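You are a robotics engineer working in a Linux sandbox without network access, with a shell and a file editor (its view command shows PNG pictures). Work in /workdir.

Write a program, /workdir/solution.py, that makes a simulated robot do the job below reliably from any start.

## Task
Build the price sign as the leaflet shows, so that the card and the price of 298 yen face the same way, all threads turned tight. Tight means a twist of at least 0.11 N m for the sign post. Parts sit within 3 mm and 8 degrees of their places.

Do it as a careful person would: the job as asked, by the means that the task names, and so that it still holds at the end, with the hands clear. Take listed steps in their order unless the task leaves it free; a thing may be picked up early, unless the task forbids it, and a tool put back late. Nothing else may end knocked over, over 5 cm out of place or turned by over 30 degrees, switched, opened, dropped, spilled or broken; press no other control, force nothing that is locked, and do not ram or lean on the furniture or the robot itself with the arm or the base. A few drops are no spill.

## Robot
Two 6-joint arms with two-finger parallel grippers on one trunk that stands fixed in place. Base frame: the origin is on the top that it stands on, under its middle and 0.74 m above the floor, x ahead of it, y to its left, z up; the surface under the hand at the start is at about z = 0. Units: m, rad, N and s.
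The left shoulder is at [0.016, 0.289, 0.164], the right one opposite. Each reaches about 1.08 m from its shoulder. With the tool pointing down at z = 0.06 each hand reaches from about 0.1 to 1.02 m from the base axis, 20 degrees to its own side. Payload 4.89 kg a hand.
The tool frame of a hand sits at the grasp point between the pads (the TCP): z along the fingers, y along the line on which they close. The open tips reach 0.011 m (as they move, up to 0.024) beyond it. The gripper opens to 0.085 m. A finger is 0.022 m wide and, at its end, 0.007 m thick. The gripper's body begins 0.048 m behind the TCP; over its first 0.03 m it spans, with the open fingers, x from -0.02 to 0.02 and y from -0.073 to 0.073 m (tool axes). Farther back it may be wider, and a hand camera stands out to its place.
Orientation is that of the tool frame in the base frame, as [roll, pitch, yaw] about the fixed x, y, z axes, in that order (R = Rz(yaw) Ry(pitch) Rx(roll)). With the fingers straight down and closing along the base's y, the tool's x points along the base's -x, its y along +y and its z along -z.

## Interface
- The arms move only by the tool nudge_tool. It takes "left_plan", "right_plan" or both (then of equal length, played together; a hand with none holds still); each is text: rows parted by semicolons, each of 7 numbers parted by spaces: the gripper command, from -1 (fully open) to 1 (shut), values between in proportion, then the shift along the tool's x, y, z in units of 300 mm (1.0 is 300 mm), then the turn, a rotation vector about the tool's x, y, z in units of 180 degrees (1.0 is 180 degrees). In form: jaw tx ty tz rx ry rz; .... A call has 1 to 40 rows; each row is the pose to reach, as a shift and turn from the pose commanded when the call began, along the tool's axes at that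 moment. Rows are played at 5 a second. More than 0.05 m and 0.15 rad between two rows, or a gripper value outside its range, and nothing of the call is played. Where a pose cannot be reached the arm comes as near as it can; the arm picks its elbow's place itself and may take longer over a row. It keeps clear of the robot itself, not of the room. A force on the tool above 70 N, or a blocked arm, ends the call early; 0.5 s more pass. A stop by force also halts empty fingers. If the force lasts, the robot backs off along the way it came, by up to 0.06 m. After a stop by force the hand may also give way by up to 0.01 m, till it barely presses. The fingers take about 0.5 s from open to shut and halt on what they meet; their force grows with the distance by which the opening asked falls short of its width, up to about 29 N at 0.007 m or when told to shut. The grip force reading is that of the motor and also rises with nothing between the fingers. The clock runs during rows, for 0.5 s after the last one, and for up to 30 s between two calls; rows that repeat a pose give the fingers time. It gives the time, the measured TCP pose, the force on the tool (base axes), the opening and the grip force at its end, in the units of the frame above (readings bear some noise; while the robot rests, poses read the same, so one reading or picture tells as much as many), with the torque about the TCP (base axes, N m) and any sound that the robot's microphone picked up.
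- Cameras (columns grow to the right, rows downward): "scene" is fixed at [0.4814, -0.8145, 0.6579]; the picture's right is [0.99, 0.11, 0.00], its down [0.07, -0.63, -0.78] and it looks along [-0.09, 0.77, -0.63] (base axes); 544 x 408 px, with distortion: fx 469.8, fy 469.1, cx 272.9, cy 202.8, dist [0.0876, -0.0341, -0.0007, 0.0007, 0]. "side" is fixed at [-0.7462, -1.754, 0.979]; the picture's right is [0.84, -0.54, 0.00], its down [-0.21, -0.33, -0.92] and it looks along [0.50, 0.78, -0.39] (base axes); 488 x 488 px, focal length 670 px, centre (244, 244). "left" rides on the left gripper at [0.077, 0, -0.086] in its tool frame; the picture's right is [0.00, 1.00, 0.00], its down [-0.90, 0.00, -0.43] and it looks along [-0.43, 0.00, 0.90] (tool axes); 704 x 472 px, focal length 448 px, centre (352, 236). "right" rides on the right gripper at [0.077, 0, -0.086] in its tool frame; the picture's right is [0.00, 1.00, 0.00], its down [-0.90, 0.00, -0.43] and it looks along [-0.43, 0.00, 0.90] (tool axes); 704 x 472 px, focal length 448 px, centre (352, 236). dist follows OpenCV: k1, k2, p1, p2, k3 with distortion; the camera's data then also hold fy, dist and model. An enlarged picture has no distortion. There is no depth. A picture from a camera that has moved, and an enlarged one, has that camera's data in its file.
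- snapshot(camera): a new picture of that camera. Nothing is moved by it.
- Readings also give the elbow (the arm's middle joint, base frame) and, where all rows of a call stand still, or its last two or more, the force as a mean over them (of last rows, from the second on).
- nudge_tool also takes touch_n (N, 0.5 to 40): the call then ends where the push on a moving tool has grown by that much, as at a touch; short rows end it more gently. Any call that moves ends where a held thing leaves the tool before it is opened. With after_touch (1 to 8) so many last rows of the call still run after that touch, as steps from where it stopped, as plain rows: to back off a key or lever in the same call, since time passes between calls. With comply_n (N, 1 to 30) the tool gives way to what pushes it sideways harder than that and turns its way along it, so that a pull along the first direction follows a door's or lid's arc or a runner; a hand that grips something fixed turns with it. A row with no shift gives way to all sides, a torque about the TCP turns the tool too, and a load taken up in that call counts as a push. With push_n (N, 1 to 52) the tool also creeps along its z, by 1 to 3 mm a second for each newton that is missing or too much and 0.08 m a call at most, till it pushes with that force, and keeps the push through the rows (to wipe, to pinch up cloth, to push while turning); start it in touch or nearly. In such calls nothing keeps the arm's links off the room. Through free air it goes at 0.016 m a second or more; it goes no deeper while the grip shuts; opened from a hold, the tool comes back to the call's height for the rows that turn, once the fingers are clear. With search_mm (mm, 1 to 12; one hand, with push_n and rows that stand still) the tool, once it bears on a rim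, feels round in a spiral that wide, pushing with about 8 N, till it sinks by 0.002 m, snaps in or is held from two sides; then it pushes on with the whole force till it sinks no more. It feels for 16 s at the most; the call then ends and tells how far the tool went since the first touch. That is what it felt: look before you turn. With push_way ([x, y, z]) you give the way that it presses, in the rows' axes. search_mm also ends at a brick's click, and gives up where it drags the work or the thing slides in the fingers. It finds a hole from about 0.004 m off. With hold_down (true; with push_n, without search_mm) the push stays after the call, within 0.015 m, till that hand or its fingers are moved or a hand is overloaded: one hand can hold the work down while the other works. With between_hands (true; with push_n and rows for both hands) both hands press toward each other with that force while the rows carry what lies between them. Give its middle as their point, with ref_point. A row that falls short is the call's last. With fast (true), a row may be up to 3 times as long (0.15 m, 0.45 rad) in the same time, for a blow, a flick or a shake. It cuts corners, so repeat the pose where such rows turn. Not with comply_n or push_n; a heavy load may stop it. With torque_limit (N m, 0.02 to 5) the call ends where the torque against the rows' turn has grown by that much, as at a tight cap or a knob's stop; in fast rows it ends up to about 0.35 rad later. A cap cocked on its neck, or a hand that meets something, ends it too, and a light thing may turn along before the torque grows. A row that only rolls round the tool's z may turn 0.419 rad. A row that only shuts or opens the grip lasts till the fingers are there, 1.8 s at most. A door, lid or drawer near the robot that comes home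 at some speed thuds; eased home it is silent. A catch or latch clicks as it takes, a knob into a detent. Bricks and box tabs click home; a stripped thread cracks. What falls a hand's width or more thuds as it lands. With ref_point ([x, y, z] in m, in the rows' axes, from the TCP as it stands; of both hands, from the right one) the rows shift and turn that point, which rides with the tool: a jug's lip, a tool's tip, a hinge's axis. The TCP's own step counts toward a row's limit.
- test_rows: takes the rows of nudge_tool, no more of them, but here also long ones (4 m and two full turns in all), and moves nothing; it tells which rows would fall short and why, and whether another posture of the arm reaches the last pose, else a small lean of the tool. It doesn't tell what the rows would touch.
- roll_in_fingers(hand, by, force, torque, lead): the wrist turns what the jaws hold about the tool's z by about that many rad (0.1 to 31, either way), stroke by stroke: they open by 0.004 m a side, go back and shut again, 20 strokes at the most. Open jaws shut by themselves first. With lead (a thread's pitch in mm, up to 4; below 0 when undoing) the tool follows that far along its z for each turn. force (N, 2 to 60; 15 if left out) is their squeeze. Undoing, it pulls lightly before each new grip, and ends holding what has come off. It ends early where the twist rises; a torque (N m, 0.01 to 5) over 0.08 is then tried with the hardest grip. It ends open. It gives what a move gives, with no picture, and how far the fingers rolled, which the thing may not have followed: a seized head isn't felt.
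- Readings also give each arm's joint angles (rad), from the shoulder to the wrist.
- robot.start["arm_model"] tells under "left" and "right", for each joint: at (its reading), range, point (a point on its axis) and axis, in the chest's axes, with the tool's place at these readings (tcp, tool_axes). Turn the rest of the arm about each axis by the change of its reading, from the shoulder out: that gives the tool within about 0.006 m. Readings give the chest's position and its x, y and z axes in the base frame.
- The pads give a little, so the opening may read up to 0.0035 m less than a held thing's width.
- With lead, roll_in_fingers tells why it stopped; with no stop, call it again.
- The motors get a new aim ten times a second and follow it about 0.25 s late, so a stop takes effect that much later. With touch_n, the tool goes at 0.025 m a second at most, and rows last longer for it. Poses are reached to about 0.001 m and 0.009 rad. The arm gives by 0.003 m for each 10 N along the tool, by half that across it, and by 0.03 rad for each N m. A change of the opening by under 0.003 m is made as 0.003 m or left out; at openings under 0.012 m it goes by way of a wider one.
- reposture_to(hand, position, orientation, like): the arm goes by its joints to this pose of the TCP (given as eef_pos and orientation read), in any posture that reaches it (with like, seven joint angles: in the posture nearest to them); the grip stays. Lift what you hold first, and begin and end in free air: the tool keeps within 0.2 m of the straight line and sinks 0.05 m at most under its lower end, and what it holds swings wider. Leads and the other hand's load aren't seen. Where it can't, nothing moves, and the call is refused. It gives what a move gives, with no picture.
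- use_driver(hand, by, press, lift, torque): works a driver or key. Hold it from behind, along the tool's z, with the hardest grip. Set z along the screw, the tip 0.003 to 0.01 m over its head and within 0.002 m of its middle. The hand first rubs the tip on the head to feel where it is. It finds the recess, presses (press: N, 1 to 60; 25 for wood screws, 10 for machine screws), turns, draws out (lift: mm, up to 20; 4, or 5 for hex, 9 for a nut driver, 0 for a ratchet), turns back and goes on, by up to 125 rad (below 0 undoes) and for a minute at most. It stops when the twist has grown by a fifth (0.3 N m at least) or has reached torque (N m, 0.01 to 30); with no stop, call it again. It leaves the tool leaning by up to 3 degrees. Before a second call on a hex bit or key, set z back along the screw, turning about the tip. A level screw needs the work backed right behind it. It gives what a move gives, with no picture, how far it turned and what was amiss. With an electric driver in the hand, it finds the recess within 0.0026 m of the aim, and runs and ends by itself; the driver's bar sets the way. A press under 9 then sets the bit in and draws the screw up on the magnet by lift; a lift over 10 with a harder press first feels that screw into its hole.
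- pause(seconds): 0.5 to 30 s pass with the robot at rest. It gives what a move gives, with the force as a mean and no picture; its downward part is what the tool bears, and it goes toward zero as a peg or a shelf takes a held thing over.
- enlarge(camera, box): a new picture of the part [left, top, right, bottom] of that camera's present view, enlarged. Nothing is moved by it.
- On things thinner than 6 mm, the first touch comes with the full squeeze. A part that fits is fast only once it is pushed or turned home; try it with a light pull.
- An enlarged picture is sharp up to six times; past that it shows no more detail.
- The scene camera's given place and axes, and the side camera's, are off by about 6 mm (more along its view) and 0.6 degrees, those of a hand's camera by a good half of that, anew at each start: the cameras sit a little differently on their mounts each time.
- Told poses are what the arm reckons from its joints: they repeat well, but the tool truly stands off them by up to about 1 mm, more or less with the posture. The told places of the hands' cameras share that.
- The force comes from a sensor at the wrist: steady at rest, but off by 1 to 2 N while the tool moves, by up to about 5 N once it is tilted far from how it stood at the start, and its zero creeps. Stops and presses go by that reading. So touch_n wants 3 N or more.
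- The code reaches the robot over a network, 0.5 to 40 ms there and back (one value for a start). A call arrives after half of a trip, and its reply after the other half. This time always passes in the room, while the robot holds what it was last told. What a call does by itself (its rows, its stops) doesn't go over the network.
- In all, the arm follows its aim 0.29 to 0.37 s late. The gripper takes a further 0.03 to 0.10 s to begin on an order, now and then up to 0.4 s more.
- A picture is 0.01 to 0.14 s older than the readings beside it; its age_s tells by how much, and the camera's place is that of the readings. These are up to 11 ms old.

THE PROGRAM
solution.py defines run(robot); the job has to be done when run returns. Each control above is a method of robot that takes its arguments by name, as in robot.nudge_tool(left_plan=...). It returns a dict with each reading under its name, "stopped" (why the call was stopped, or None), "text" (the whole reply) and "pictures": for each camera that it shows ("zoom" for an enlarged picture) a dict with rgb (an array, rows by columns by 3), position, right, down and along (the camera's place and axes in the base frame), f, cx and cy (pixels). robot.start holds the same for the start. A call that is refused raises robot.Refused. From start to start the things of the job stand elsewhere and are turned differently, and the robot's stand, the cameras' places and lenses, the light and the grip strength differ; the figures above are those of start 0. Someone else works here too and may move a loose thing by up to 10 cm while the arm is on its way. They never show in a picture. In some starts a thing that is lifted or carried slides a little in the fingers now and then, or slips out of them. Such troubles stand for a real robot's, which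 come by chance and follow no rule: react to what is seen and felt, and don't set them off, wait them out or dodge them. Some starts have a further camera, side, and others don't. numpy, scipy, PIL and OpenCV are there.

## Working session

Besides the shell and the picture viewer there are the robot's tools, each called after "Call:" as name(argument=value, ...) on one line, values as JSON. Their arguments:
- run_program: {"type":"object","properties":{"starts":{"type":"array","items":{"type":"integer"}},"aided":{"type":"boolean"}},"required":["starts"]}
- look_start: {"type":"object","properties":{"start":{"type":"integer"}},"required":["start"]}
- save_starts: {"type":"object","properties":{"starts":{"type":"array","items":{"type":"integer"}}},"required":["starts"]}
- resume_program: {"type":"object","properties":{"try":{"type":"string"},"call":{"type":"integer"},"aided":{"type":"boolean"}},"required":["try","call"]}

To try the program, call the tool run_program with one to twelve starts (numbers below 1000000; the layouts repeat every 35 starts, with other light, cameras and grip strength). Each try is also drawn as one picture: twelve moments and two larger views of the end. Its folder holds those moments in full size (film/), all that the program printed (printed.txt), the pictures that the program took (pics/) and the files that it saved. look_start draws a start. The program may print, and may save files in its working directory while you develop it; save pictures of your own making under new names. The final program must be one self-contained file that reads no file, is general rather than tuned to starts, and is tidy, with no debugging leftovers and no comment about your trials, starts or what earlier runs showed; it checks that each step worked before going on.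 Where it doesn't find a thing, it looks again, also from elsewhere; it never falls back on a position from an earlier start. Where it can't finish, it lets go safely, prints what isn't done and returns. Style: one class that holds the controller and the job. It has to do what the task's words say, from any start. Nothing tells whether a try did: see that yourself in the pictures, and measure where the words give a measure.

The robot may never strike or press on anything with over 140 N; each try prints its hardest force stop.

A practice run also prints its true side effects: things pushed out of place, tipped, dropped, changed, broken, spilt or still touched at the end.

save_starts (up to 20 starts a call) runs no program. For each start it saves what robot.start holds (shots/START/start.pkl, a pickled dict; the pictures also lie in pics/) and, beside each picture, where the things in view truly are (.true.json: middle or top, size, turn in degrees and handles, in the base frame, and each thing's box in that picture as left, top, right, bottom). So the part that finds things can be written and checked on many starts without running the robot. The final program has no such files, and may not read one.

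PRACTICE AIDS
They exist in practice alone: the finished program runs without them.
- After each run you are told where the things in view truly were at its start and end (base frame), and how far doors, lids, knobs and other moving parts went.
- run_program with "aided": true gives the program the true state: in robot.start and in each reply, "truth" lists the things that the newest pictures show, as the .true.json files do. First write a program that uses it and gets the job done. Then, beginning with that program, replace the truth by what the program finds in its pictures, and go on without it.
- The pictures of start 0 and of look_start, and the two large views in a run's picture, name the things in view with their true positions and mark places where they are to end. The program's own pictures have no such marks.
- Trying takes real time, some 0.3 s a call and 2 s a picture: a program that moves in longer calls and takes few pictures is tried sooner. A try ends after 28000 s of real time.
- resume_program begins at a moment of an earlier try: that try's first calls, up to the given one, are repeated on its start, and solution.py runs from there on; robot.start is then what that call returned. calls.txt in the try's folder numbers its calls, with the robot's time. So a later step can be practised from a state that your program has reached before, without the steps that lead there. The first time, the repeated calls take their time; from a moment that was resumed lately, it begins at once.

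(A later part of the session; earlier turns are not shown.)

```bash
cd /workdir/dev; cat p3_plan.py
```

```text
    # ------------------------------------------------------------------ keeping clear

    @staticmethod
    def corners(kind, spacing=0.03):
        """Points all over the boxes that hold a part."""
        points = []
        for *middle, a, b, c, _ in SHAPES[kind]:
            spans = [np.linspace(-half, half, 2 + int(2 * half / spacing)) for half in (a, b, c)]
            points += [np.add(middle, point) for point in product(*spans)]
        return np.array(points)

    @staticmethod
    def distance_to(thing, points):
        """How far each point lies outside the thing."""
        solids = SHAPES[thing.kind]
        local = np.abs(((points - thing.pose[:3, 3]) @ thing.pose[:3, :3])[:, None] - solids[:, :3])
        out = local - solids[:, 3:6]
        to_drum = np.hypot(local[..., 0], local[..., 1]) - solids[:, 3]
        out[..., :2] = np.where(solids[:, 6:] > 0, np.stack([to_drum, np.full_like(to_drum, -1)], -1), out[..., :2])
        return (np.linalg.norm(np.maximum(out, 0), axis=2) + np.minimum(out.max(2), 0)).min(1)

    def room_gap(self, spheres, but=None):
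        """The least distance from the spheres to the things on the table."""
        gap = 1.0
        for thing in self.things:
            reach = np.linalg.norm(spheres[:, :3] - thing.pose[:3, 3], axis=1).min()
            if thing is not but and reach < (0.45 if thing.kind == "leaflet" else 0.25):
                spare = 0.012 if thing.kind == "leaflet" else 0.0
                gap = min(gap, (self.distance_to(thing, spheres[:, :3]) - spheres[:, 3]).min() - spare)
        return gap

    def work_gap(self, hand, tool, opening, other_tool, but):
        """The room to spare for a hand at work on a part; below 0, the pose will not do."""
        body = self.body_gap(hand, tool, opening, other_tool)
        if body < -0.03:
            return body
        spheres = np.vstack([self.hand_shape(tool, opening), self.arm_shape(hand, tool).far])
        height = spheres[:, 2] - spheres[:, 3]
        return min(body, self.room_gap(spheres, but) - 0.003, height.min() + 0.02, height[FINGER_BEADS:].min() - 0.008)

    def travel_gaps(self, hand, tool):
        """The room around the arm and its load: to the robot, to the things, and to the table."""
        part = self.held[hand]
        opening = part.pinch.width if part else max(self.opening(hand), (1 - self.jaw[hand]) / 2 * FULL_OPENING)
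        body = self.body_gap(hand, tool, opening)
        if body <= -1:
            return np.full(3, -1.0)
        arm = self.arm_shape(hand, tool)
        spheres = np.vstack([self.hand_shape(tool, opening), arm.far, arm.middle])
        if part:
            load = np.pad(moved(tool @ part.grip, self.corners(part.kind)), ((0, 0), (0, 1)))
            other = self.arm_shape(OTHER[hand], self.aim[OTHER[hand]])
            body = min(body, self.gap_between(load, np.vstack([TRUNK, arm.near, other.near])) - 0.015)
            spheres = np.vstack([spheres, load])
        return np.array([body, self.room_gap(spheres, part), (spheres[:, 2] - spheres[:, 3]).min()])

    def way_up(self, hand, pose, height, slack):
        """Key poses from this one to the height, first back or aside if the arm's own base or its reach calls for it."""
        floor = np.minimum(self.travel_gaps(hand, pose), (0, 0.015, 0)) - (slack, 0.003, 0.003)
        outward = unit((pose[:3, 3] - ARM_BASE * MIRROR[hand]) * [1, 1, 0])
        steps = [moved(turn(z=angle), outward * far) for far in (0.06, 0.14) for angle in (0, 0.7, -0.7, 1.4, -1.4, np.pi)]
        for step in [np.zeros(3), -0.06 * pose[:3, 2], *steps, *(step + 0.05 * UP for step in steps)]:
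            aside = shift(*step) @ pose
            keys = [pose, aside, self.at_height(aside, max(height, aside[2, 3]))]
            if self.travel_gaps(hand, keys[2])[0] > -0.035 and all(
                    (self.travel_gaps(hand, between) >= floor).all() for between in self.through(keys, 0.02)):
                return keys
        return None

    def through(self, keys, step):
        legs = [self.line(a, b, step) for a, b in zip(keys, keys[1:]) if not np.allclose(a, b, atol=1e-4)]
        return [pose for leg in legs for pose in leg]

    def route(self, hand, start, goal, slack):
        """Poses that rise, cross over clear of the robot and the things, and sink to the goal."""
        base, step = ARM_BASE * MIRROR[hand], 0.035 if self.held[hand] else 0.045
        spin = wrapped(heading(goal @ turn(z=np.pi / 2)) - heading(start @ turn(z=np.pi / 2)))
        for height in LEVELS:
            up, down = self.way_up(hand, start, height, slack), self.way_up(hand, goal, height, slack)
            if up is None or down is None:
                continue
            ends = np.minimum(self.travel_gaps(hand, up[-1]), self.travel_gaps(hand, down[-1]))
            floor = (max(min(ends[0], 0), -0.02) - slack, 0.05 - 2 * slack if self.held[hand] else 0.025, 0.11)
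            for pivot, extra in product((None, base, base - [0.15, 0, 0]), (0, -np.sign(spin) * 2 * np.pi)):
                across = self.line(up[-1], down[-1], step, spin + extra, pivot)
                if all((self.travel_gaps(hand, pose) >= floor).all() for pose in across):
                    return self.through(up, step) + across + self.through(down[::-1], step)
        return None

    def way_to(self, hand, goal):
        """Poses of a clear route, by way of a pose ahead of the arm if there is no direct one; None if there is none."""
        detours = [[]] + [[self.park_pose(hand, bearing)] for bearing in (0.9, 0.3, -0.4)]
        for slack in (0.003, 0.015):
            if all(any(self.way_up(hand, end, height, slack) for height in LEVELS) for end in (self.aim[hand], goal)):
                for stops in detours:
                    keys = [self.aim[hand], *stops, goal]
                    legs = [self.route(hand, a, b, slack) for a, b in zip(keys, keys[1:])]
                    if None not in legs:
                        return sum(legs, [])
        return None

    def way_within_reach(self, hand, goal):
        """The same for a goal that may lie where the arm does not get."""
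        return self.way_to(hand, goal) if self.travel_gaps(hand, goal)[0] > -0.008 else None

    def travel(self, hand, goal):
        poses = self.way_to(hand, goal)
        if poses is None:
            raise Trouble(f"the {hand} arm finds no way there")
        self.follow(hand, poses)

    @contextmanager
    def supposing(self, *parts):
        """Lets a plan change what is known of the hands and these parts, and takes it all back."""
        aim, held, states = dict(self.aim), dict(self.held), [dict(vars(part)) for part in parts]
        try:
            yield
        finally:
            self.aim, self.held = aim, held
            for part, state in zip(parts, states):
                vars(part).update(state)

    def suppose_parked(self, hand, bearing):
        """Goes on planning as if way had been made for the hand."""
        if self.body_gap(OTHER[hand], self.park_pose(OTHER[hand], bearing), FULL_OPENING) < 0.01:
            self.aim[hand] = self.park_pose(hand, 0.3)
        self.aim[OTHER[hand]] = self.park_pose(OTHER[hand], bearing)

    @staticmethod
    def park_pose(hand, bearing):
        place = (ARM_BASE * [1, 1, 0] + 0.42 * np.array([np.cos(bearing), np.sin(bearing), 1])) * MIRROR[hand]
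        return flat(*place, bearing * MIRROR[hand][1]) @ DOWN

    def best_park(self, hand, poses):
        """The nearest bearing at which the other arm leaves this one room at these poses."""
        gaps = [min(self.body_gap(hand, pose, 0, self.park_pose(OTHER[hand], bearing)) for pose in poses) for bearing in PARKS]
        return next(bearing for bearing, gap in zip(PARKS, gaps) if gap > min(0.04, max(gaps) - 0.002))

    def park(self, hand, bearing=PARKS[0]):
        if not np.allclose(self.aim[hand], self.park_pose(hand, bearing), atol=0.02):
            self.travel(hand, self.park_pose(hand, bearing))

    def make_way(self, hand, bearing):
        """Parks the other arm so that this one has room; this one draws back first if it is in the way of that."""
        if self.body_gap(OTHER[hand], self.park_pose(OTHER[hand], bearing), FULL_OPENING) < 0.01:
            self.travel(hand, self.park_pose(hand, 0.3))
        self.park(OTHER[hand], bearing)
        self.busy = hand

    # ------------------------------------------------------------------ choosing grips

    @staticmethod
    def stand_off(grasp):
        """The pose from which a part is looked at and approached."""
        return shift(z=0.03) @ grasp @ shift(z=-0.085)

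    def grasp_gap(self, way, part, other_tool):
        gap = 1.0
        for pose in (way.tool, shift(z=0.03) @ way.tool, self.stand_off(way.tool)):
            gap = min(gap, self.work_gap(way.hand, pose, way.pinch.opening, other_tool, part))
            if gap < -0.03 or gap < 0 and self.room_gap(self.hand_shape(pose, way.pinch.opening), part) < 0:
                return -1.0
        return gap

    def placing(self, hand, part, hold, goal, turns, other_tool=None):
        """The turn of the goal that suits a part that is held like this best, and the room to spare with it."""
        opening = min(hold.pinch.width + 0.014, hold.pinch.opening)

        def rating(angle):
            tool = goal @ turn(z=angle) @ inverse(hold.grip)
            if tool[2, 2] > -0.4:
                return -1.0, angle, -1.0
            gap = min(self.work_gap(hand, shift(z=rise) @ tool, opening, other_tool, part) for rise in (0, 0.04, 0.12))
            roll = abs(self.arm_shape(hand, tool).roll) if gap > -0.03 else np.pi
            return min(gap, 0.012) - 0.001 * roll, angle, gap
        return max(map(rating, turns))[1:]

    def finger_tips(self, tool, opening):
        return moved(tool, list(product((-0.011, 0.011), (-opening / 2, opening / 2), [self.tip_reach(opening)])))

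    def within(self, part, tool, width):
        """The tool's pose in the part, drawn back till the finger tips pass neither its underside nor the side it lies on;
        a fallen rail is held by its upper half, so that it can be tipped over."""
        outline, up = self.corners(part.kind), part.pose[2, :3]
        side = np.argmax(np.abs(up))
        under = 0.0005 if part.kind == "tile" else 0.0125 if part.kind in RAILS and not stands(part.pose) else 0.002
        for axis, spare in ((UP, 0.002), (np.eye(3)[side] * np.sign(up[side]), under)):
            tool = shift(*axis * max((outline @ axis).min() + spare - (self.finger_tips(tool, width) @ axis).min(), 0)) @ tool
        return tool

    def grasps(self, part):
        """The ways to take a part, the plainest first."""
        ways, is_standing = [], stands(part.pose)
        for rank, hold in enumerate(PINCHES[part.kind][:1 if is_standing else None]):
            yaws = ROUND if part.kind in ROUND_KINDS and is_standing else (0, np.pi)
            for place, yaw, tilt in product(hold.places, yaws, TILTS if is_standing else ALL_TILTS):
                in_part = hold.frame @ shift(place) @ turn(z=yaw) @ turn(y=tilt) @ DOWN @ shift(z=-PINCH_DEPTH)
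                if (part.pose @ in_part)[2, 2] > -0.4 or abs((part.pose @ in_part)[2, 1]) > 0.6:
                    continue
                drawn_back = self.within(part, in_part, hold.width)
                tool, palm = part.pose @ drawn_back, self.hand_shape(part.pose @ drawn_back, hold.width)[-6:]
                bite = -self.distance_to(part, moved(tool, [(x, 0, self.tip_reach(hold.width) - 0.002) for x in (-0.009, 0, 0.009)]))
                misses = sum(np.allclose(tool, miss, atol=0.3) and apart(tool, miss) < 0.03 for miss in self.misses)
                if misses > 1 or (self.distance_to(part, palm[:, :3]) < palm[:, 3] - 0.002).any() or not is_standing and (
                        bite.max() < -0.001 or self.finger_tips(tool, hold.opening)[:, 2].min() < -0.001 or part.kind == "post" and hold.mounts):
                    continue
                cost = np.arccos(-tool[2, 2].clip(-1, 1)) + 12 * abs(place) + 0.5 * misses
                if not is_standing:
                    can_stand, *can_lie = [(rest @ in_part)[2, 2] < -0.55 for rest in (np.eye(4), *LAID[part.kind])]
                    cost += 1.5 * (not can_stand) * (2 - any(can_lie)) + abs(tool[2, 1]) + 0.1 * rank
                for hand in HANDS:
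                    if arm := self.arm_shape(hand, tool):
                        ways.append(Record(hand=hand, tool=tool, grip=inverse(drawn_back), pinch=hold, mounts=hold.mounts and place == 0,
                                           cost=cost + 0.04 * abs(arm.roll) + 0.1 * (hand != self.busy)))
        return sorted(ways, key=lambda way: way.cost)

    def rated_grasps(self, part, goal):
        """The ways to take a part that leave room for the hand, the best first; direct ones also mount it."""
        waiting = []
        for way in self.grasps(part):
            while waiting and waiting[0].rating <= way.cost:
                yield waiting.pop(0)
            way.park = self.best_park(way.hand, [way.tool, self.stand_off(way.tool)])
            other_tool = self.park_pose(OTHER[way.hand], way.park)
            way.gap = self.grasp_gap(way, part, other_tool)
            if way.gap > -0.02:
                way.turn, room = self.placing(way.hand, part, way, goal, TURNS[part.kind], other_tool) if way.mounts else (0, -1)
                way.direct = room > 0
                way.rating = (way.cost + 0.7 * (not way.direct) + 0.08 * PARKS.index(way.park)
                              + 30 * max(0.008 - way.gap, 0) + 400 * np.clip(-way.gap, 0, 0.01))
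                waiting = sorted(waiting + [way], key=lambda other: other.rating)
        yield from waiting

    def choose_grasp(self, part, target, stops, tries, least_gap):
        """The best way to take the part that the arm can follow through to the target, with so many stopovers at most."""
        goal = self.pose_of(target)
        for way in islice(self.rated_grasps(part, goal), tries):
            if way.gap < least_gap or not (stops or way.direct):
                continue
            with self.supposing(part):
                hand = way.hand
                self.suppose_parked(hand, way.park)
                if self.way_to(hand, self.stand_off(way.tool)):
                    self.held[hand], self.aim[hand] = part, shift(z=0.03) @ way.tool
                    part.grip, part.pinch = way.grip, way.pinch
                    if (self.way_to(hand, self.lookout(hand, goal @ turn(z=way.turn), target.entry)) if way.direct
                            else stops == np.inf or self.stopover(hand, target, stops - 1)):
                        return way
        return None

    @staticmethod
    def pose_of(place):
        return place.holder.pose @ place.seat if place.holder else place.seat

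    def the(self, kind):
        return next(thing for thing in self.things if thing.kind == kind)

    def empty_slots(self, part):
        """The places that hold a tile or the card upright and are not taken."""
        rack = self.the(f"{part.kind} rack")
        slots = [Record(holder=rack, seat=shift(x, 0, 0.006), entry=0.014) for x in (RACK_SLOTS if part.kind == "tile" else [0])]
        slots += [Record(holder=self.sign, seat=shift(x, 0, 0.056), entry=0.016) for x in SLOTS if part.kind == "tile"]
        return [Record(**{**vars(slot), "seat": slot.seat @ turn(z=yaw)}) for slot in slots for yaw in (0, np.pi)
                if all(apart(other.pose, self.pose_of(slot)) > 0.02 for other in self.things if other.kind == part.kind and other is not part)]

    def free_spots(self, hand, part, rests):
        """The places where the held part can be let go in one of these poses, with it or the finger tips on the table;
        the roomy and handy ones first."""
        rests = [shift(z=max(0.001 - self.finger_tips(rest @ inverse(part.grip), part.pinch.width)[:, 2].min(), 0)) @ rest
                 for rest in rests if (rest @ inverse(part.grip))[2, 2] < -0.4]
        middle, base = self.corners(part.kind).mean(0), shift(*ARM_BASE * MIRROR[hand])
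        spots = [flat(x, y, 0, yaw) @ shift(*-moved(rest, middle)[:2]) @ rest for rest in rests
                 for x, y, yaw in product(np.arange(0.16, 0.53, 0.04), np.arange(-0.4, 0.5, 0.04), ROUND[::3])]
        spots.sort(key=lambda spot: abs(apart(spot, base) - 0.42) + 0.5 * apart(spot, self.aim[hand]))
        outline = self.corners(part.kind)
        for least, most in ((0.04, np.inf), (0.02, 0.04)):
            for spot in spots:
                if least < self.room_gap(np.pad(moved(spot, outline), ((0, 0), (0, 1))), part) <= most:
                    yield Record(holder=None, seat=spot, entry=0.0)

    def stopover(self, hand, target, stops):
        """A place where the held part can be put down to be taken anew, standing or, with one more stop, lying; or None."""
        part = self.held[hand]
        choices = [(0, self.empty_slots(part) if part.kind in LEANING else self.free_spots(hand, part, [np.eye(4)]))]
        if part.kind in (*RAILS, "card") and part.grip[2, 2] > -0.4:
            choices, target = [(0, self.free_spots(hand, part, TIPPED[part.pinch.width]))], None
        elif stops and part.kind in LAID:
            choices.append((1, self.free_spots(hand, part, LAID[part.kind])))
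        for stops, places in choices:
            roomy = (place for place in places if self.placing(hand, part, part, self.pose_of(place), [0])[1] > (0 if place.holder else 0.008))
            for place in islice(roomy, 20):
                over = shift(z=place.entry + 0.05) @ self.pose_of(place) @ inverse(part.grip)
                with self.supposing(part):
                    self.held[hand], self.aim[hand] = None, over
                    part.pose = self.pose_of(place) if place.holder else resting(part.kind, place.seat)[0]
                    leads_on = target is None or self.choose_grasp(part, target, stops, 2 + stops, 0.003)
                if leads_on and self.way_to(hand, over):
                    return place
        return None
```

```bash
cd /workdir/dev; sed -n 1,290p p5_job.py
```

```text
    # ------------------------------------------------------------------ taking

    def look_at_part(self, hand, part):
        """Measures anew where the part stands; tells whether it is about where it was thought to be."""
        views, holder = [self.picture(hand)], part.holder
        if holder:
            fit = self.locate_on_table(views, holder.kind, holder.pose, 0.002, 0.004, holder)
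            if fit.count > 40 and fit.share < 0.25:
                return False
            if fit.count > 40 and fit.share > 0.7:
                self.place(holder, fit.pose)
        if holder and part.kind in LEANING:
            fit = self.locate_seated(views, part, part.pose)
        else:
            fit = self.locate_on_table(views, part.kind, part.pose, 0.002, 0.005, part)
        is_seen = fit.share > (SURE if stands(part.pose) else 0.4)
        if is_seen:
            self.place(part, fit.pose)
        return is_seen

    def find_again(self, part, places):
        """Seeks a part that is lost; it may face any way now."""
        self.seek(part, self.empty_slots(part)[::2] if part.kind == "tile" else places + [part.home] * bool(part.home))
        if part.kind in PRINTS:
            # What cannot be read where it lies is read once it has been set aside.
            with suppress(Trouble):
                self.read([part])

    def approach(self, part, target):
        """Brings a hand just over the part and looks at it on the way; begins anew if it is not there any more."""
        for _ in range(5):
            demands = [(1, 8, 0)] * (not stands(part.pose)) + [(2, 16, -0.02), (np.inf, 16, -0.02)]
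            way = next(filter(None, (self.choose_grasp(part, target, *demand) for demand in demands)), None)
            if way is None:
                self.misses.clear()
                raise Trouble(f"no hand gets at the {part.name}")
            hand = way.hand
            self.misses.append(way.tool)
            self.make_way(hand, way.park)
            self.set_opening(hand, way.pinch.opening)
            self.travel(hand, self.stand_off(way.tool))
            if self.look_at_part(hand, part):
                grasp = part.pose @ inverse(way.grip)
                self.follow(hand, self.through([self.aim[hand], self.stand_off(grasp), shift(z=0.03) @ grasp], 0.03))
                if self.look_at_part(hand, part):
                    return way
                self.go(hand, self.stand_off(grasp))
            self.find_again(part, [])
        raise Trouble(f"the {part.name} is never where it was seen")

    def take(self, part, target):
        """Lifts the part; tells with which hand, and whether that grip can mount it."""
        if part.kind == "card" and abs(part.pose[2, 1]) > 0.6:
            return self.scoop(part), False
        way = self.approach(part, target)
        hand, grasp = way.hand, part.pose @ inverse(way.grip)
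        self.play(hand, self.line(self.aim[hand], grasp, 0.005) + [grasp], touch_n=8)
        if self.tool(hand)[2, 3] > grasp[2, 3] + 0.0025:
            raise Trouble(f"the fingers met something on their way to the {part.name}")
        self.move_fingers(hand, 0)
        self.held[hand], part.holder, part.pinch = part, None, way.pinch
        part.grip = self.squared(inverse(self.tool(hand)) @ part.pose, part)
        self.check_hold(hand)
        self.go(hand, shift(z=0.03) @ grasp, 0.012)
        self.check_hold(hand)
        self.misses.clear()
        return hand, way.direct

    @staticmethod
    def squared(grip, part):
        """The grip as the pads make it: the part midway between them and flush with them."""
        frame = grip @ part.pinch.frame
        side = np.array([0, 1.0 if part.kind in ROUND_KINDS and part.pinch.frame[2, 2] > 0.5 else np.sign(frame[1, 1]), 0])
        axis = unit(frame[:3, 2] * [1, 0, 1])
        square = shift(frame[0, 3], 0, frame[2, 3])
        square[:3, :3] = np.c_[np.cross(side, axis), side, axis]
        return square @ inverse(part.pinch.frame)

    def has_hold(self, hand):
        return abs(self.opening(hand) - self.held[hand].pinch.width) < 0.003 + 0.02 * self.held[hand].pinch.width

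    def check_hold(self, hand):
        if not self.has_hold(hand):
            raise Trouble(f"the {self.held[hand].name} is not between the fingers")

    def find_load(self, view, hand):
        """The best fit of a held part that may have slid down or swung between the pads, with the grip that it shows."""
        part, tool, is_own = self.held[hand], self.tool(hand), view.hand == hand
        frame, fits = part.pinch.frame, []
        may_swing = part.kind in (*RAILS, "post") or not is_own or not part.pinch.mounts
        freedom = 0.0002 if is_own and part.pinch.mounts else 0.003, 0.0004, 0.004, 0.004, 0.04 if may_swing else 0.002, 0.003
        guesses = [(drop, 0) for drop in np.arange(-0.005, 0.04, 0.005)] + [(0, 0.15 * k) for k in range(-6, 7) if k and may_swing]
        for drop, swing in guesses:
            guess = shift(z=-drop) @ tool @ part.grip @ frame @ turn(y=swing) @ inverse(frame)
            fit = self.locate([view], part.kind, guess, freedom, 0.009 if swing else 0.0035, part, frame)
            fit.grip, fit.rating = self.squared(inverse(tool) @ fit.pose, part), fit.share - 2 * abs(drop) - 0.1 * abs(swing)
            fits.append(fit)
        return max(fits, key=lambda fit: fit.rating * (fit.count > 12))

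    def look_at_load(self, view, hand):
        """Notes a slide or swing of the held part that its hand's own camera shows; tells whether that camera can tell."""
        part = self.held[hand]
        self.check_hold(hand)
        if part.kind == "card":
            return False
        fit, coarse = self.find_load(view, hand), 2 if part.kind in RAILS else 1
        change = inverse(part.grip) @ fit.grip
        if fit.share > SURE and (abs(change[2, 3]) > 0.0025 * coarse or np.linalg.norm(rotation_vector(change)) > 0.04 * coarse):
            part.grip, part.pose = fit.grip, fit.pose
        return fit.share > 0.65 and part.kind not in RAILS and part.pinch.mounts and abs(part.grip[2, 2]) > 0.85

    def second_look(self, hand, place, final):
        """Measures the held part from the side with the other hand's camera, against what it is to go on."""
        part, other = self.held[hand], OTHER[hand]
        outline = self.corners(part.kind)
        points = np.vstack([moved(part.pose, outline[outline[:, 2] < 0.02] * 1.05),
                            moved(shift(z=place.entry + 0.001) @ final, outline[outline[:, 2] == 0])])
        options = [option for side in (1, -1) for option in self.vantages(other, points, side * self.aim[hand][:3, 1])]
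        self.set_opening(other, FULL_OPENING)
        poses = next(filter(None, (self.way_to(other, option.tool) for option in sorted(options, key=lambda option: -option.rating)[:6])), None)
        if poses is None:
            return
        parked = self.aim[other]
        self.follow(other, poses)
        view = self.picture(other)
        fit = self.locate_with_load([view], place.holder, (0.002, 0.002, 0.001, 0, 0, 0.005), 0.004)
        if fit.share > 0.4:
            view.tool = place.holder.pose @ inverse(fit.pose) @ view.tool
        fit = self.find_load(view, hand)
        if fit.share > 0.5:
            part.grip, part.pose = fit.grip, fit.pose
        self.travel(other, parked)

    # ------------------------------------------------------------------ picking up the card when it lies flat

    def scoop_way(self, card, pose, spare):
        """How a finger gets under the top edge of the card at this pose and how the shut hand lifts that edge,
        with that much room to spare for the palm; or None."""
        side, ways = np.sign(pose[2, 1]), []
        raised = pose @ turn(x=-side * max(SCOOP_SLOPE - np.arcsin(pose[2, 2]), 0))
        lift = shift(*moved(raised, [0, 0, 0.09]) - moved(pose, [0, 0, 0.09]) + 0.002 * UP)
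        for hand, yaw, bearing in product(HANDS, (0, np.pi), PARKS[:2]):
            held = shift(z=0.09 - SCOOP_DEPTH) @ turn(z=yaw) @ DOWN @ shift(z=-self.tip_reach(SCOOP_OPENING))
            end, under = raised @ held, inverse(lift) @ raised @ shift(y=side * (SCOOP_OPENING / 2 - 0.002)) @ held
            start = shift(*0.01 * unit(pose[:3, 2] * [1, 1, 0])) @ under
            way = Record(hand=hand, park=bearing, start=start, under=under, end=end, grip=inverse(held), pinch=card.pinch)
            spheres = np.vstack([self.hand_shape(tool, SCOOP_OPENING)[-6:] for tool in (start, under)])
            parked = self.park_pose(OTHER[hand], bearing)
            gap = min(self.work_gap(hand, tool, SCOOP_OPENING, parked, card) for tool in (start @ shift(z=-0.06), start, under, end))
            if (gap > -0.004 and self.hand_shape(under, SCOOP_OPENING)[:, 2].min() > 0.005 and self.room_gap(spheres, card) > spare
                    and any(self.placing(hand, card, way, self.pose_of(slot), [0], parked)[1] > 0 for slot in self.empty_slots(card))):
                way.rating = min(gap, 0.003) + 0.0005 * (bearing - abs(self.arm_shape(hand, start).roll))
                ways.append(way)
        return max(ways, key=lambda way: way.rating, default=None)

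    def scoop(self, card):
        """Takes the lying card by its top edge, or by either long edge if its print is hidden; tells with which hand."""
        card.pinch = PINCHES["card"][0]
        for _ in range(3):
            if way := next(filter(None, (self.scoop_way(card, pose, 0.011) for pose in self.readings(card))), None):
                break
            self.lay_on_rack(card)
            self.find_again(card, [])
        else:
            raise Trouble("no finger gets under the card")
        hand = way.hand
        self.make_way(hand, way.park)
        self.set_opening(hand, SCOOP_OPENING)
        self.travel(hand, way.start @ shift(z=-0.06))
        if self.play(hand, self.through([self.aim[hand], way.start, way.under], 0.005) + [way.under], touch_n=8):
            raise Trouble("the fingers met something on their way under the card")
        self.move_fingers(hand, 0)
        self.go(hand, way.end, 0.01)
        self.held[hand], card.holder, card.grip = card, None, way.grip
        self.go(hand, shift(z=0.04) @ way.end, 0.012)
        self.check_hold(hand)
        return hand

    def readings(self, card):
        """The poses that the card may have, for all that is known of its print."""
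        return [card.pose] if card.is_read else [card.pose, self.upended(card)]

    def carry_plan(self, card):
        """Poses for the lying card's middle that bring it onto a rack with its top edge jutting out, and both tools in that frame."""
        face_up = card.pose[2, 1] < 0
        middle = shift(z=0.045) @ turn(z=np.pi * (not face_up)) @ inverse(ON_ITS_BACK)
        goals = [rack.pose @ flat(0, 0, 0.022, yaw) @ shift(along, SHAPES[rack.kind][0, 3 + (quarter + 1) % 2] - 0.012) @ turn(z=skew)
                 for rack in (self.the("card rack"), self.the("tile rack")) for quarter, yaw in enumerate(ROUND[::3])
                 for along in ((0,) if quarter % 2 else (0, -0.05, 0.05)) for skew in (0, 0.3, -0.3)]
        pairs = [(pose @ middle, goal) for pose in self.readings(card) for goal in goals]
        pairs.sort(key=lambda pair: apart(*pair) + 0.1 * abs(wrapped(heading(pair[0]) - heading(pair[1]))))
        outline = moved(inverse(middle), self.corners("card"))

        def has_room(hand, tool, other_tool):
            alone, paired = (self.body_gap(hand, tool, CLAMP_OPENING, other) for other in (self.park_pose(OTHER[hand], PARKS[-1]), other_tool))
            return alone > -0.008 and paired > -0.035 and self.room_gap(
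                np.vstack([self.hand_shape(tool, CLAMP_OPENING), self.arm_shape(hand, tool).far]), card) > -0.003

        def is_clear(pose, tools, gap):
            return (self.room_gap(np.pad(moved(pose, outline), ((0, 0), (0, 1))), card) > gap
                    and all(has_room(hand, pose @ tools[hand], pose @ tools[OTHER[hand]]) for hand in tools))
        for start, goal in pairs:
            if not is_clear(shift(z=0.004) @ goal, {}, 0.003) or not self.scoop_way(card, goal @ inverse(middle), 0.018):
                continue
            for *yaws, end in product((0, np.pi), repeat=3):
                tools = {hand: turn(z=end + side) @ flat(-0.096, 0, self.tip_reach(CLAMP_OPENING) - 0.002, yaw) @ DOWN
                         for hand, side, yaw in zip(HANDS, (0, np.pi), yaws)}
                for height in (0.06, 0.1, 0.2) if is_clear(start, tools, -1) and is_clear(goal, tools, -1) else ():
                    keys = [start, self.at_height(start, height), self.at_height(goal, height), goal]
                    if all(is_clear(pose, tools, 0.015) for pose in self.line(*keys[1:3], 0.03)):
                        for step in np.arange(0.006, 0.036, 0.002):
                            if len(poses := self.through(keys, step)) < 35:
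                                return [start] * 5 + poses + [goal], tools
        raise Trouble("the two hands find no way to lift the card")

    def lay_on_rack(self, card):
        """Clamps the lying card between the sides of the finger tips of both hands and lays it on a rack."""
        poses, tools = self.carry_plan(card)
        beside = {hand: poses[0] @ shift(np.sign(tool[0, 3]) * 0.005, 0, -0.002) @ tool for hand, tool in tools.items()}
        self.make_way("right", PARKS[0])
        for hand in ("right", "left"):
            self.set_opening(hand, CLAMP_OPENING)
            self.travel(hand, beside[hand] @ shift(z=-0.03))
        rows = {}
        for hand in HANDS:
            if self.play(hand, self.line(self.aim[hand], beside[hand], 0.003) + [beside[hand]], touch_n=3):
                self.play(hand, [self.aim[hand] @ shift(z=-0.001)] * 2)
            if self.tool(hand)[2, 3] > beside[hand][2, 3] + 0.009:
                raise Trouble("a finger does not get down beside the card")
            rows |= self.plan(hand, [pose @ inverse(poses[0]) @ self.aim[hand] for pose in poses])
        self.reading = self.robot.nudge_tool(**rows, push_n=18, between_hands=True)
        self.aim = {hand: self.tool(hand) for hand in HANDS}
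        card.pose = poses[-1] @ inverse(poses[0]) @ card.pose
        for hand in HANDS:
            outward = unit((self.aim[hand] - self.aim[OTHER[hand]])[:3, 3])
            self.go(hand, shift(*0.008 * outward + 0.001 * UP) @ self.aim[hand], 0.004)
        for hand in HANDS:
            self.go(hand, shift(z=0.06) @ self.aim[hand])

    # ------------------------------------------------------------------ putting in place

    def lookout(self, hand, goal, entry):
        """The tool's pose for a look at the goal: over it, or beside it if the held part would hide it."""
        part = self.held[hand]
        over = shift(z=entry + 0.05) @ goal @ inverse(part.grip)
        if part.kind not in RAILS:
            return over
        ahead = unit(over[:3, 0] * [1, 1, 0])
        return max((shift(*0.04 * ahead + side * over[:3, 1] + 0.01 * UP) @ over for side in (0.09, -0.09)),
                   key=lambda tool: min(self.travel_gaps(hand, tool)[:2]))

    def find_holder(self, hand, holder, views):
        """Looks for a holder that does not show as it should: from either side with the same hand, then with the other."""
        start = self.aim[hand]
        for side in (0.08, -0.08):
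            if poses := self.way_within_reach(hand, shift(*side * start[:3, 1] + 0.06 * UP) @ start):
                self.follow(hand, poses)
                views.append(self.picture(hand))
            if self.track(views, holder):
                return
        self.seek_holder(holder, views)
        self.make_way(hand, PARKS[0])

    def hover(self, hand, place, from_the_side):
        """Brings the held part over its place, wherever that is now, and measures both; gives the part's goal."""
        part, holder, is_found = self.held[hand], place.holder, False
        for _ in range(4):
            angle, gap = self.placing(hand, part, part, holder.pose @ place.seat, TURNS[part.kind])
            if gap < -0.004:
                raise Trouble(f"the {part.name} sits too far askew in the fingers")
            seat, grip = place.seat @ turn(z=angle), part.grip
            self.travel(hand, self.lookout(hand, holder.pose @ seat, place.entry))
            view = self.picture(hand)
            is_plain = self.look_at_load(view, hand)
            if not self.confirm([view], holder) and not is_found:
                self.find_holder(hand, holder, [view])
                is_found = True
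                continue
            goal = holder.pose @ seat
            if part.kind == "flag":
                goal = self.on_card(view, goal)
            if from_the_side or not is_plain:
                self.go(hand, shift(z=place.entry + 0.04) @ goal @ inverse(part.grip) if part.kind in RAILS else self.aim[hand], 0.02)
                self.second_look(hand, place, goal)
            if np.linalg.norm(rotation_vector(inverse(grip) @ part.grip)) < 0.06:
                return goal
        raise Trouble(f"the {part.name} does not get over its place")

    def on_card(self, view, goal):
        """The flag's goal moved onto the card's top edge, as the card leans in its slot."""
```

```bash
cd /workdir/dev; sed -n 290,560p p5_job.py; cat p6_run.py
```

```text
        """The flag's goal moved onto the card's top edge, as the card leans in its slot."""
        card = self.the("card")
        fit = self.locate_seated([view], card, card.pose)
        edge = moved(inverse(goal) @ fit.pose @ turn(x=fit.lean), [0, 0, 0.09])
        return goal @ shift(y=edge[1] * (fit.share > 0.5))

    def height_over(self, hand, goal):
        return (self.tool(hand) @ self.held[hand].grip)[2, 3] - goal[2, 3]

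    def lower(self, hand, goal, force):
        """Lowers the held part, slowly where it may meet something, till it bears; tells how far above the goal."""
        way, drops = self.height_over(hand, goal) + 0.007, [0.0]
        while drops[-1] < way:
            drops.append(drops[-1] + (0.005 if 0.008 < drops[-1] < way - 0.02 else 0.002))
        self.play(hand, [shift(z=-min(drop, way)) @ self.aim[hand] for drop in drops[1:] + [way]], touch_n=force)
        self.check_hold(hand)
        return self.height_over(hand, goal)

    def feel_in(self, hand):
        """Pushes the held part down on the rim that it bears on and feels round for the opening."""
        self.play(hand, [self.aim[hand]] * 3, push_n=8, search_mm=4, push_way=(-UP @ self.aim[hand][:3, :3]).tolist())
        self.aim[hand] = self.tool(hand)
        self.check_hold(hand)

    def insert(self, hand, goal, entry):
        """Feels the held part into its seat; tells whether it bears there."""
        part = self.held[hand]
        least, most = BEARING.get(part.kind, (-0.005, 0.005))
        mouth = shift(z=entry + 0.006) @ goal @ inverse(part.grip)
        self.go(hand, shift(z=0.025) @ mouth, 0.02)
        if not self.play(hand, self.line(self.aim[hand], mouth, 0.005), touch_n=5):
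            self.play(hand, [shift(*(mouth - self.tool(hand))[:3, 3]) @ self.aim[hand]] * 2)
            self.lower(hand, goal, 5)
        if self.height_over(hand, goal) > max(most, entry - 0.005):
            self.feel_in(hand)
        if self.height_over(hand, goal) > (most if part.kind == "post" else 0.002):
            self.lower(hand, goal, 10)
        if self.height_over(hand, goal) > most and part.kind not in RAILS:
            self.look_at_load(self.picture(hand), hand)
        height = self.height_over(hand, goal)
        if not least < height < most:
            self.go(hand, shift(z=entry + 0.03 - height) @ self.aim[hand], 0.01)
        return least < height < most

    def put(self, hand, place):
        """Carries the held part to a place and puts it in by sight and touch; gives its pose there."""
        for attempt in range(3):
            goal = self.hover(hand, place, attempt > 0)
            if self.insert(hand, goal, place.entry):
                return goal
        raise Trouble(f"the {self.held[hand].name} does not go into its place")

    def let_go(self, hand, pose, holder=None):
        """Opens the fingers and draws back from the part, which stays at this pose on the holder or settles on the table."""
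        part, self.held[hand] = self.held[hand], None
        part.holder = holder
        self.place(part, pose if holder else resting(part.kind, pose)[0])
        self.move_fingers(hand, min(part.pinch.width + 0.014, part.pinch.opening))
        self.draw_back(hand)

    def set_aside(self, hand, target):
        """Puts the held part in a slot or on the table, to take it anew."""
        part = self.held[hand]
        self.look_at_load(self.picture(hand), hand)
        place = self.stopover(hand, target, 1) or self.stopover(hand, None, 1)
        if place is None:
            raise Trouble(f"there is no room to set the {part.name} down")
        if place.holder:
            part.home = place
            self.let_go(hand, self.put(hand, place), place.holder)
            if not part.is_read:
                self.read([part])
        else:
            self.travel(hand, shift(z=0.05) @ place.seat @ inverse(part.grip))
            self.look_at_load(self.picture(hand), hand)
            self.go(hand, shift(z=0.03) @ place.seat @ inverse(part.grip), 0.02)
            self.lower(hand, resting(part.kind, place.seat)[0], 4)
            self.let_go(hand, place.seat)
            if part.kind in (*RAILS, "card") and not (stands(part.pose) and part.is_read):
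                self.find_again(part, [])

    def put_down(self, hand):
        """Lowers the held part onto the table just as it sits in the fingers, or else onto what is under it, and lets go."""
        part = self.held[hand]
        goal, = resting(part.kind, turn(*rotation_vector(part.pose)))
        goal[:2, 3] = part.pose[:2, 3]
        for place in islice(self.free_spots(hand, part, resting(part.kind, turn(*rotation_vector(DOWN @ part.grip)))), 40):
            if poses := self.way_within_reach(hand, shift(z=0.05) @ place.seat @ inverse(part.grip)):
                self.follow(hand, poses)
                goal = place.seat
                break
        self.lower(hand, shift(z=-0.01) @ goal, 4)
        self.let_go(hand, part.pose)

    # ------------------------------------------------------------------ screwing a post on

    def run_down(self, hand):
        """Rolls the post's rod between the fingers till its thread is snug."""
        for _ in range(4):
            reply = self.robot.roll_in_fingers(hand=hand, by=12.0, force=20, torque=0.09, lead=1.25)
            self.reading = reply
            self.aim[hand] = self.tool(hand)
            self.set_opening(hand, self.opening(hand))
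            if reply["stopped"]:
                return
        raise Trouble("the post's thread does not take")

    def sleeve_grip(self, post):
        """The hand, its park for the other arm and its pose on the post's thick sleeve that leave most room to turn."""
        def rating(option):
            hand, bearing, tool = option
            poses = [self.about(post, -angle) @ tool @ shift(z=-back) for angle in (0, 0.3, 0.6) for back in (0, 0.03, 0.07)]
            gap = min(self.work_gap(hand, pose, 0.045, self.park_pose(OTHER[hand], bearing), post) for pose in poses)
            return min(gap, 0.012) + 0.002 * (hand == self.busy) + 0.001 * bearing - 0.003 * np.abs(rotation_vector(inverse(tool) @ self.aim[hand])[2])
        centre = shift(*post.pose[:3, 3] + 0.026 * UP)
        tools = [centre @ turn(z=yaw) @ turn(y=-0.66) @ DOWN @ shift(0.004, 0, -PINCH_DEPTH) for yaw in np.arange(24) * np.pi / 12]
        return max(product(HANDS, PARKS[:2], tools), key=rating)

    @staticmethod
    def about(post, angle):
        return shift(*post.pose[:3, 3]) @ turn(z=angle) @ shift(*-post.pose[:3, 3])

    def twist(self, hand, post):
        """The torque that the post puts on the hand, about the post's axis."""
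        lever = self.tool(hand)[:3, 3] - post.pose[:3, 3]
        return self.reading[hand + "_torque"][2] + np.cross(lever, self.force(hand))[2]

    def mean_twist(self, hand, post, count):
        twists = [self.twist(hand, post)]
        for _ in range(count - 1):
            self.reading = self.robot.pause(seconds=0.5)
            twists.append(self.twist(hand, post))
        return np.mean(twists)

    def tighten(self, post):
        """Turns the post by its sleeve, which gives the fingers more hold than the rod, to the firm end of its thread."""
        for stroke in range(4):
            hand, bearing, tool = self.sleeve_grip(post)
            self.make_way(hand, bearing)
            self.set_opening(hand, 0.045)
            self.travel(hand, tool @ shift(z=-0.07))
            self.go(hand, tool @ shift(z=-0.03), 0.02)
            fit = self.locate_with_load([self.picture(hand)], self.sign, (0.002, 0.002, 0, 0, 0, 0.02), 0.005)
            if fit.share < 0.35 or apart(fit.pose @ post.seat, post.pose) > 0.004:
                raise Trouble("the foot is not where it was")
            if self.play(hand, self.line(self.aim[hand], tool, 0.005) + [tool], touch_n=8):
                raise Trouble("the fingers met something on their way to the post's sleeve")
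            zero, twists = self.mean_twist(hand, post, 6), [0.0]
            self.move_fingers(hand, 0)
            for angle in np.linspace(0.033, 0.6, 18):
                self.play(hand, [self.about(post, -angle) @ tool] * 3)
                twists.append(self.mean_twist(hand, post, 2) - zero)
                if min(twists[-2:]) > FIRM:
                    break
            self.move_fingers(hand, 0.045)
            self.go(hand, self.aim[hand] @ shift(z=-0.07), 0.02)
            if min(twists[-2:]) > FIRM or stroke and np.mean(twists[-6:]) > TIGHT:
                return
        raise Trouble("the post does not get tight")

    # ------------------------------------------------------------------ the job

    def is_home(self, part, place):
        off = inverse(place.seat) @ part.seat if part.holder is place.holder else shift(1)
        return np.abs(off[:3, 3]).max() < 0.003 and off[2, 2] > np.cos(0.1) and (part.kind not in LEANING or off[0, 0] > 0)

    def check_seat(self, hand, part):
        """Looks whether the part that was let go still sits where it was put."""
        fit = self.locate_seated([self.picture(hand)], part, part.pose)
        if fit.share < 0.4 or np.abs((fit.pose - part.pose)[:3, 3]).max() > 0.003:
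            raise Trouble(f"the {part.name} did not stay in its place")

    def straighten(self, hand, tool):
        """The card has play in its slot: pinches the flag at the tool's pose, over the slot, till the card stands upright."""
        card = self.the("card")
        for _ in range(3):
            fit = self.locate_seated([self.picture(hand)], card, card.pose)
            if fit.share < 0.5 or abs(fit.lean) < 0.02:
                return
            self.set_opening(hand, 0.03)
            self.go(hand, tool @ shift(z=-0.05))
            self.go(hand, tool, 0.01)
            for opening in (0, 0.008, 0.026):
                self.move_fingers(hand, opening)
            self.go(hand, tool @ shift(z=-0.06), 0.02)

    def try_mounting(self, part, target):
        for _ in range(6):
            hand, direct = self.take(part, target)
            if direct and part.is_read:
                break
            self.set_aside(hand, target)
        else:
            raise Trouble(f"no grip on the {part.name} suits its place")
        goal = self.put(hand, target)
        if part.kind == "post":
            self.run_down(hand)
        if part.kind == "flag":
            lean = shift(*(self.pose_of(target) - goal)[:3, 3])
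            goal = lean @ goal
            self.go(hand, lean @ self.aim[hand], 0.002)
        tool = self.aim[hand]
        self.let_go(hand, goal, self.sign)
        self.check_seat(hand, part)
        if part.kind == "flag":
            self.straighten(hand, tool)

    def still_holds(self, hand):
        """Tells whether the hand has its part yet; opens the fingers if it has lost it."""
        part = self.held[hand]
        if part:
            self.play(hand, [self.aim[hand]] * 3)
            if not self.has_hold(hand):
                self.held[hand], part.pose = None, self.at_height(part.pose, 0)
                self.move_fingers(hand, part.pinch.opening)
        return bool(self.held[hand])

    def free_hands(self, target=None):
        """After a mishap: puts down what is still held and draws the hands back."""
        for hand in HANDS:
            with suppress(*self.mishaps):
                if self.still_holds(hand):
                    self.set_aside(hand, target)
            if self.still_holds(hand):
                self.put_down(hand)
            if self.aim[hand][2, 3] < 0.25:
                self.draw_back(hand)

    def mount(self, name, x, height, entry):
        """One step of the leaflet, tried anew after each mishap."""
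        seat = shift(x, 0, height)
        target = Record(holder=self.sign, seat=seat, entry=entry)
        loose = [thing for thing in self.things if thing.name == name and thing.holder is not self.sign]
        part = min(loose, key=lambda thing: apart(thing.pose, self.sign.pose @ seat))
        deadline = self.reading["clock"] + PATIENCE
        for attempt in range(10):
            try:
                if attempt:
                    self.free_hands(target)
                    self.find_again(part, [target])
                if not self.is_home(part, target):
                    self.try_mounting(part, target)
                return self.tighten(part) if name == "post" else None
            except self.mishaps as mishap:
                print(f"{name}: {mishap}")
            if self.reading["clock"] > deadline:
                break
        raise Trouble(f"the {name} could not be mounted")

    def build(self):
        """Does the leaflet's steps in their order, as far as they succeed, and leaves the hands empty and clear."""
        steps = list(STEPS)
        try:
            self.survey()
            while steps:
                self.mount(*steps[0])
                steps.pop(0)
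        except self.mishaps as mishap:
            print(f"Giving up: {mishap}.")
            with suppress(*self.mishaps):
                self.free_hands()
        for hand in HANDS:
            with suppress(*self.mishaps):
                self.park(hand)
        print("Not done: " + ", ".join(name for name, *_ in steps) + "." if steps else "The sign is built.")


def run(robot):
    SignBuilder(robot).build()
```

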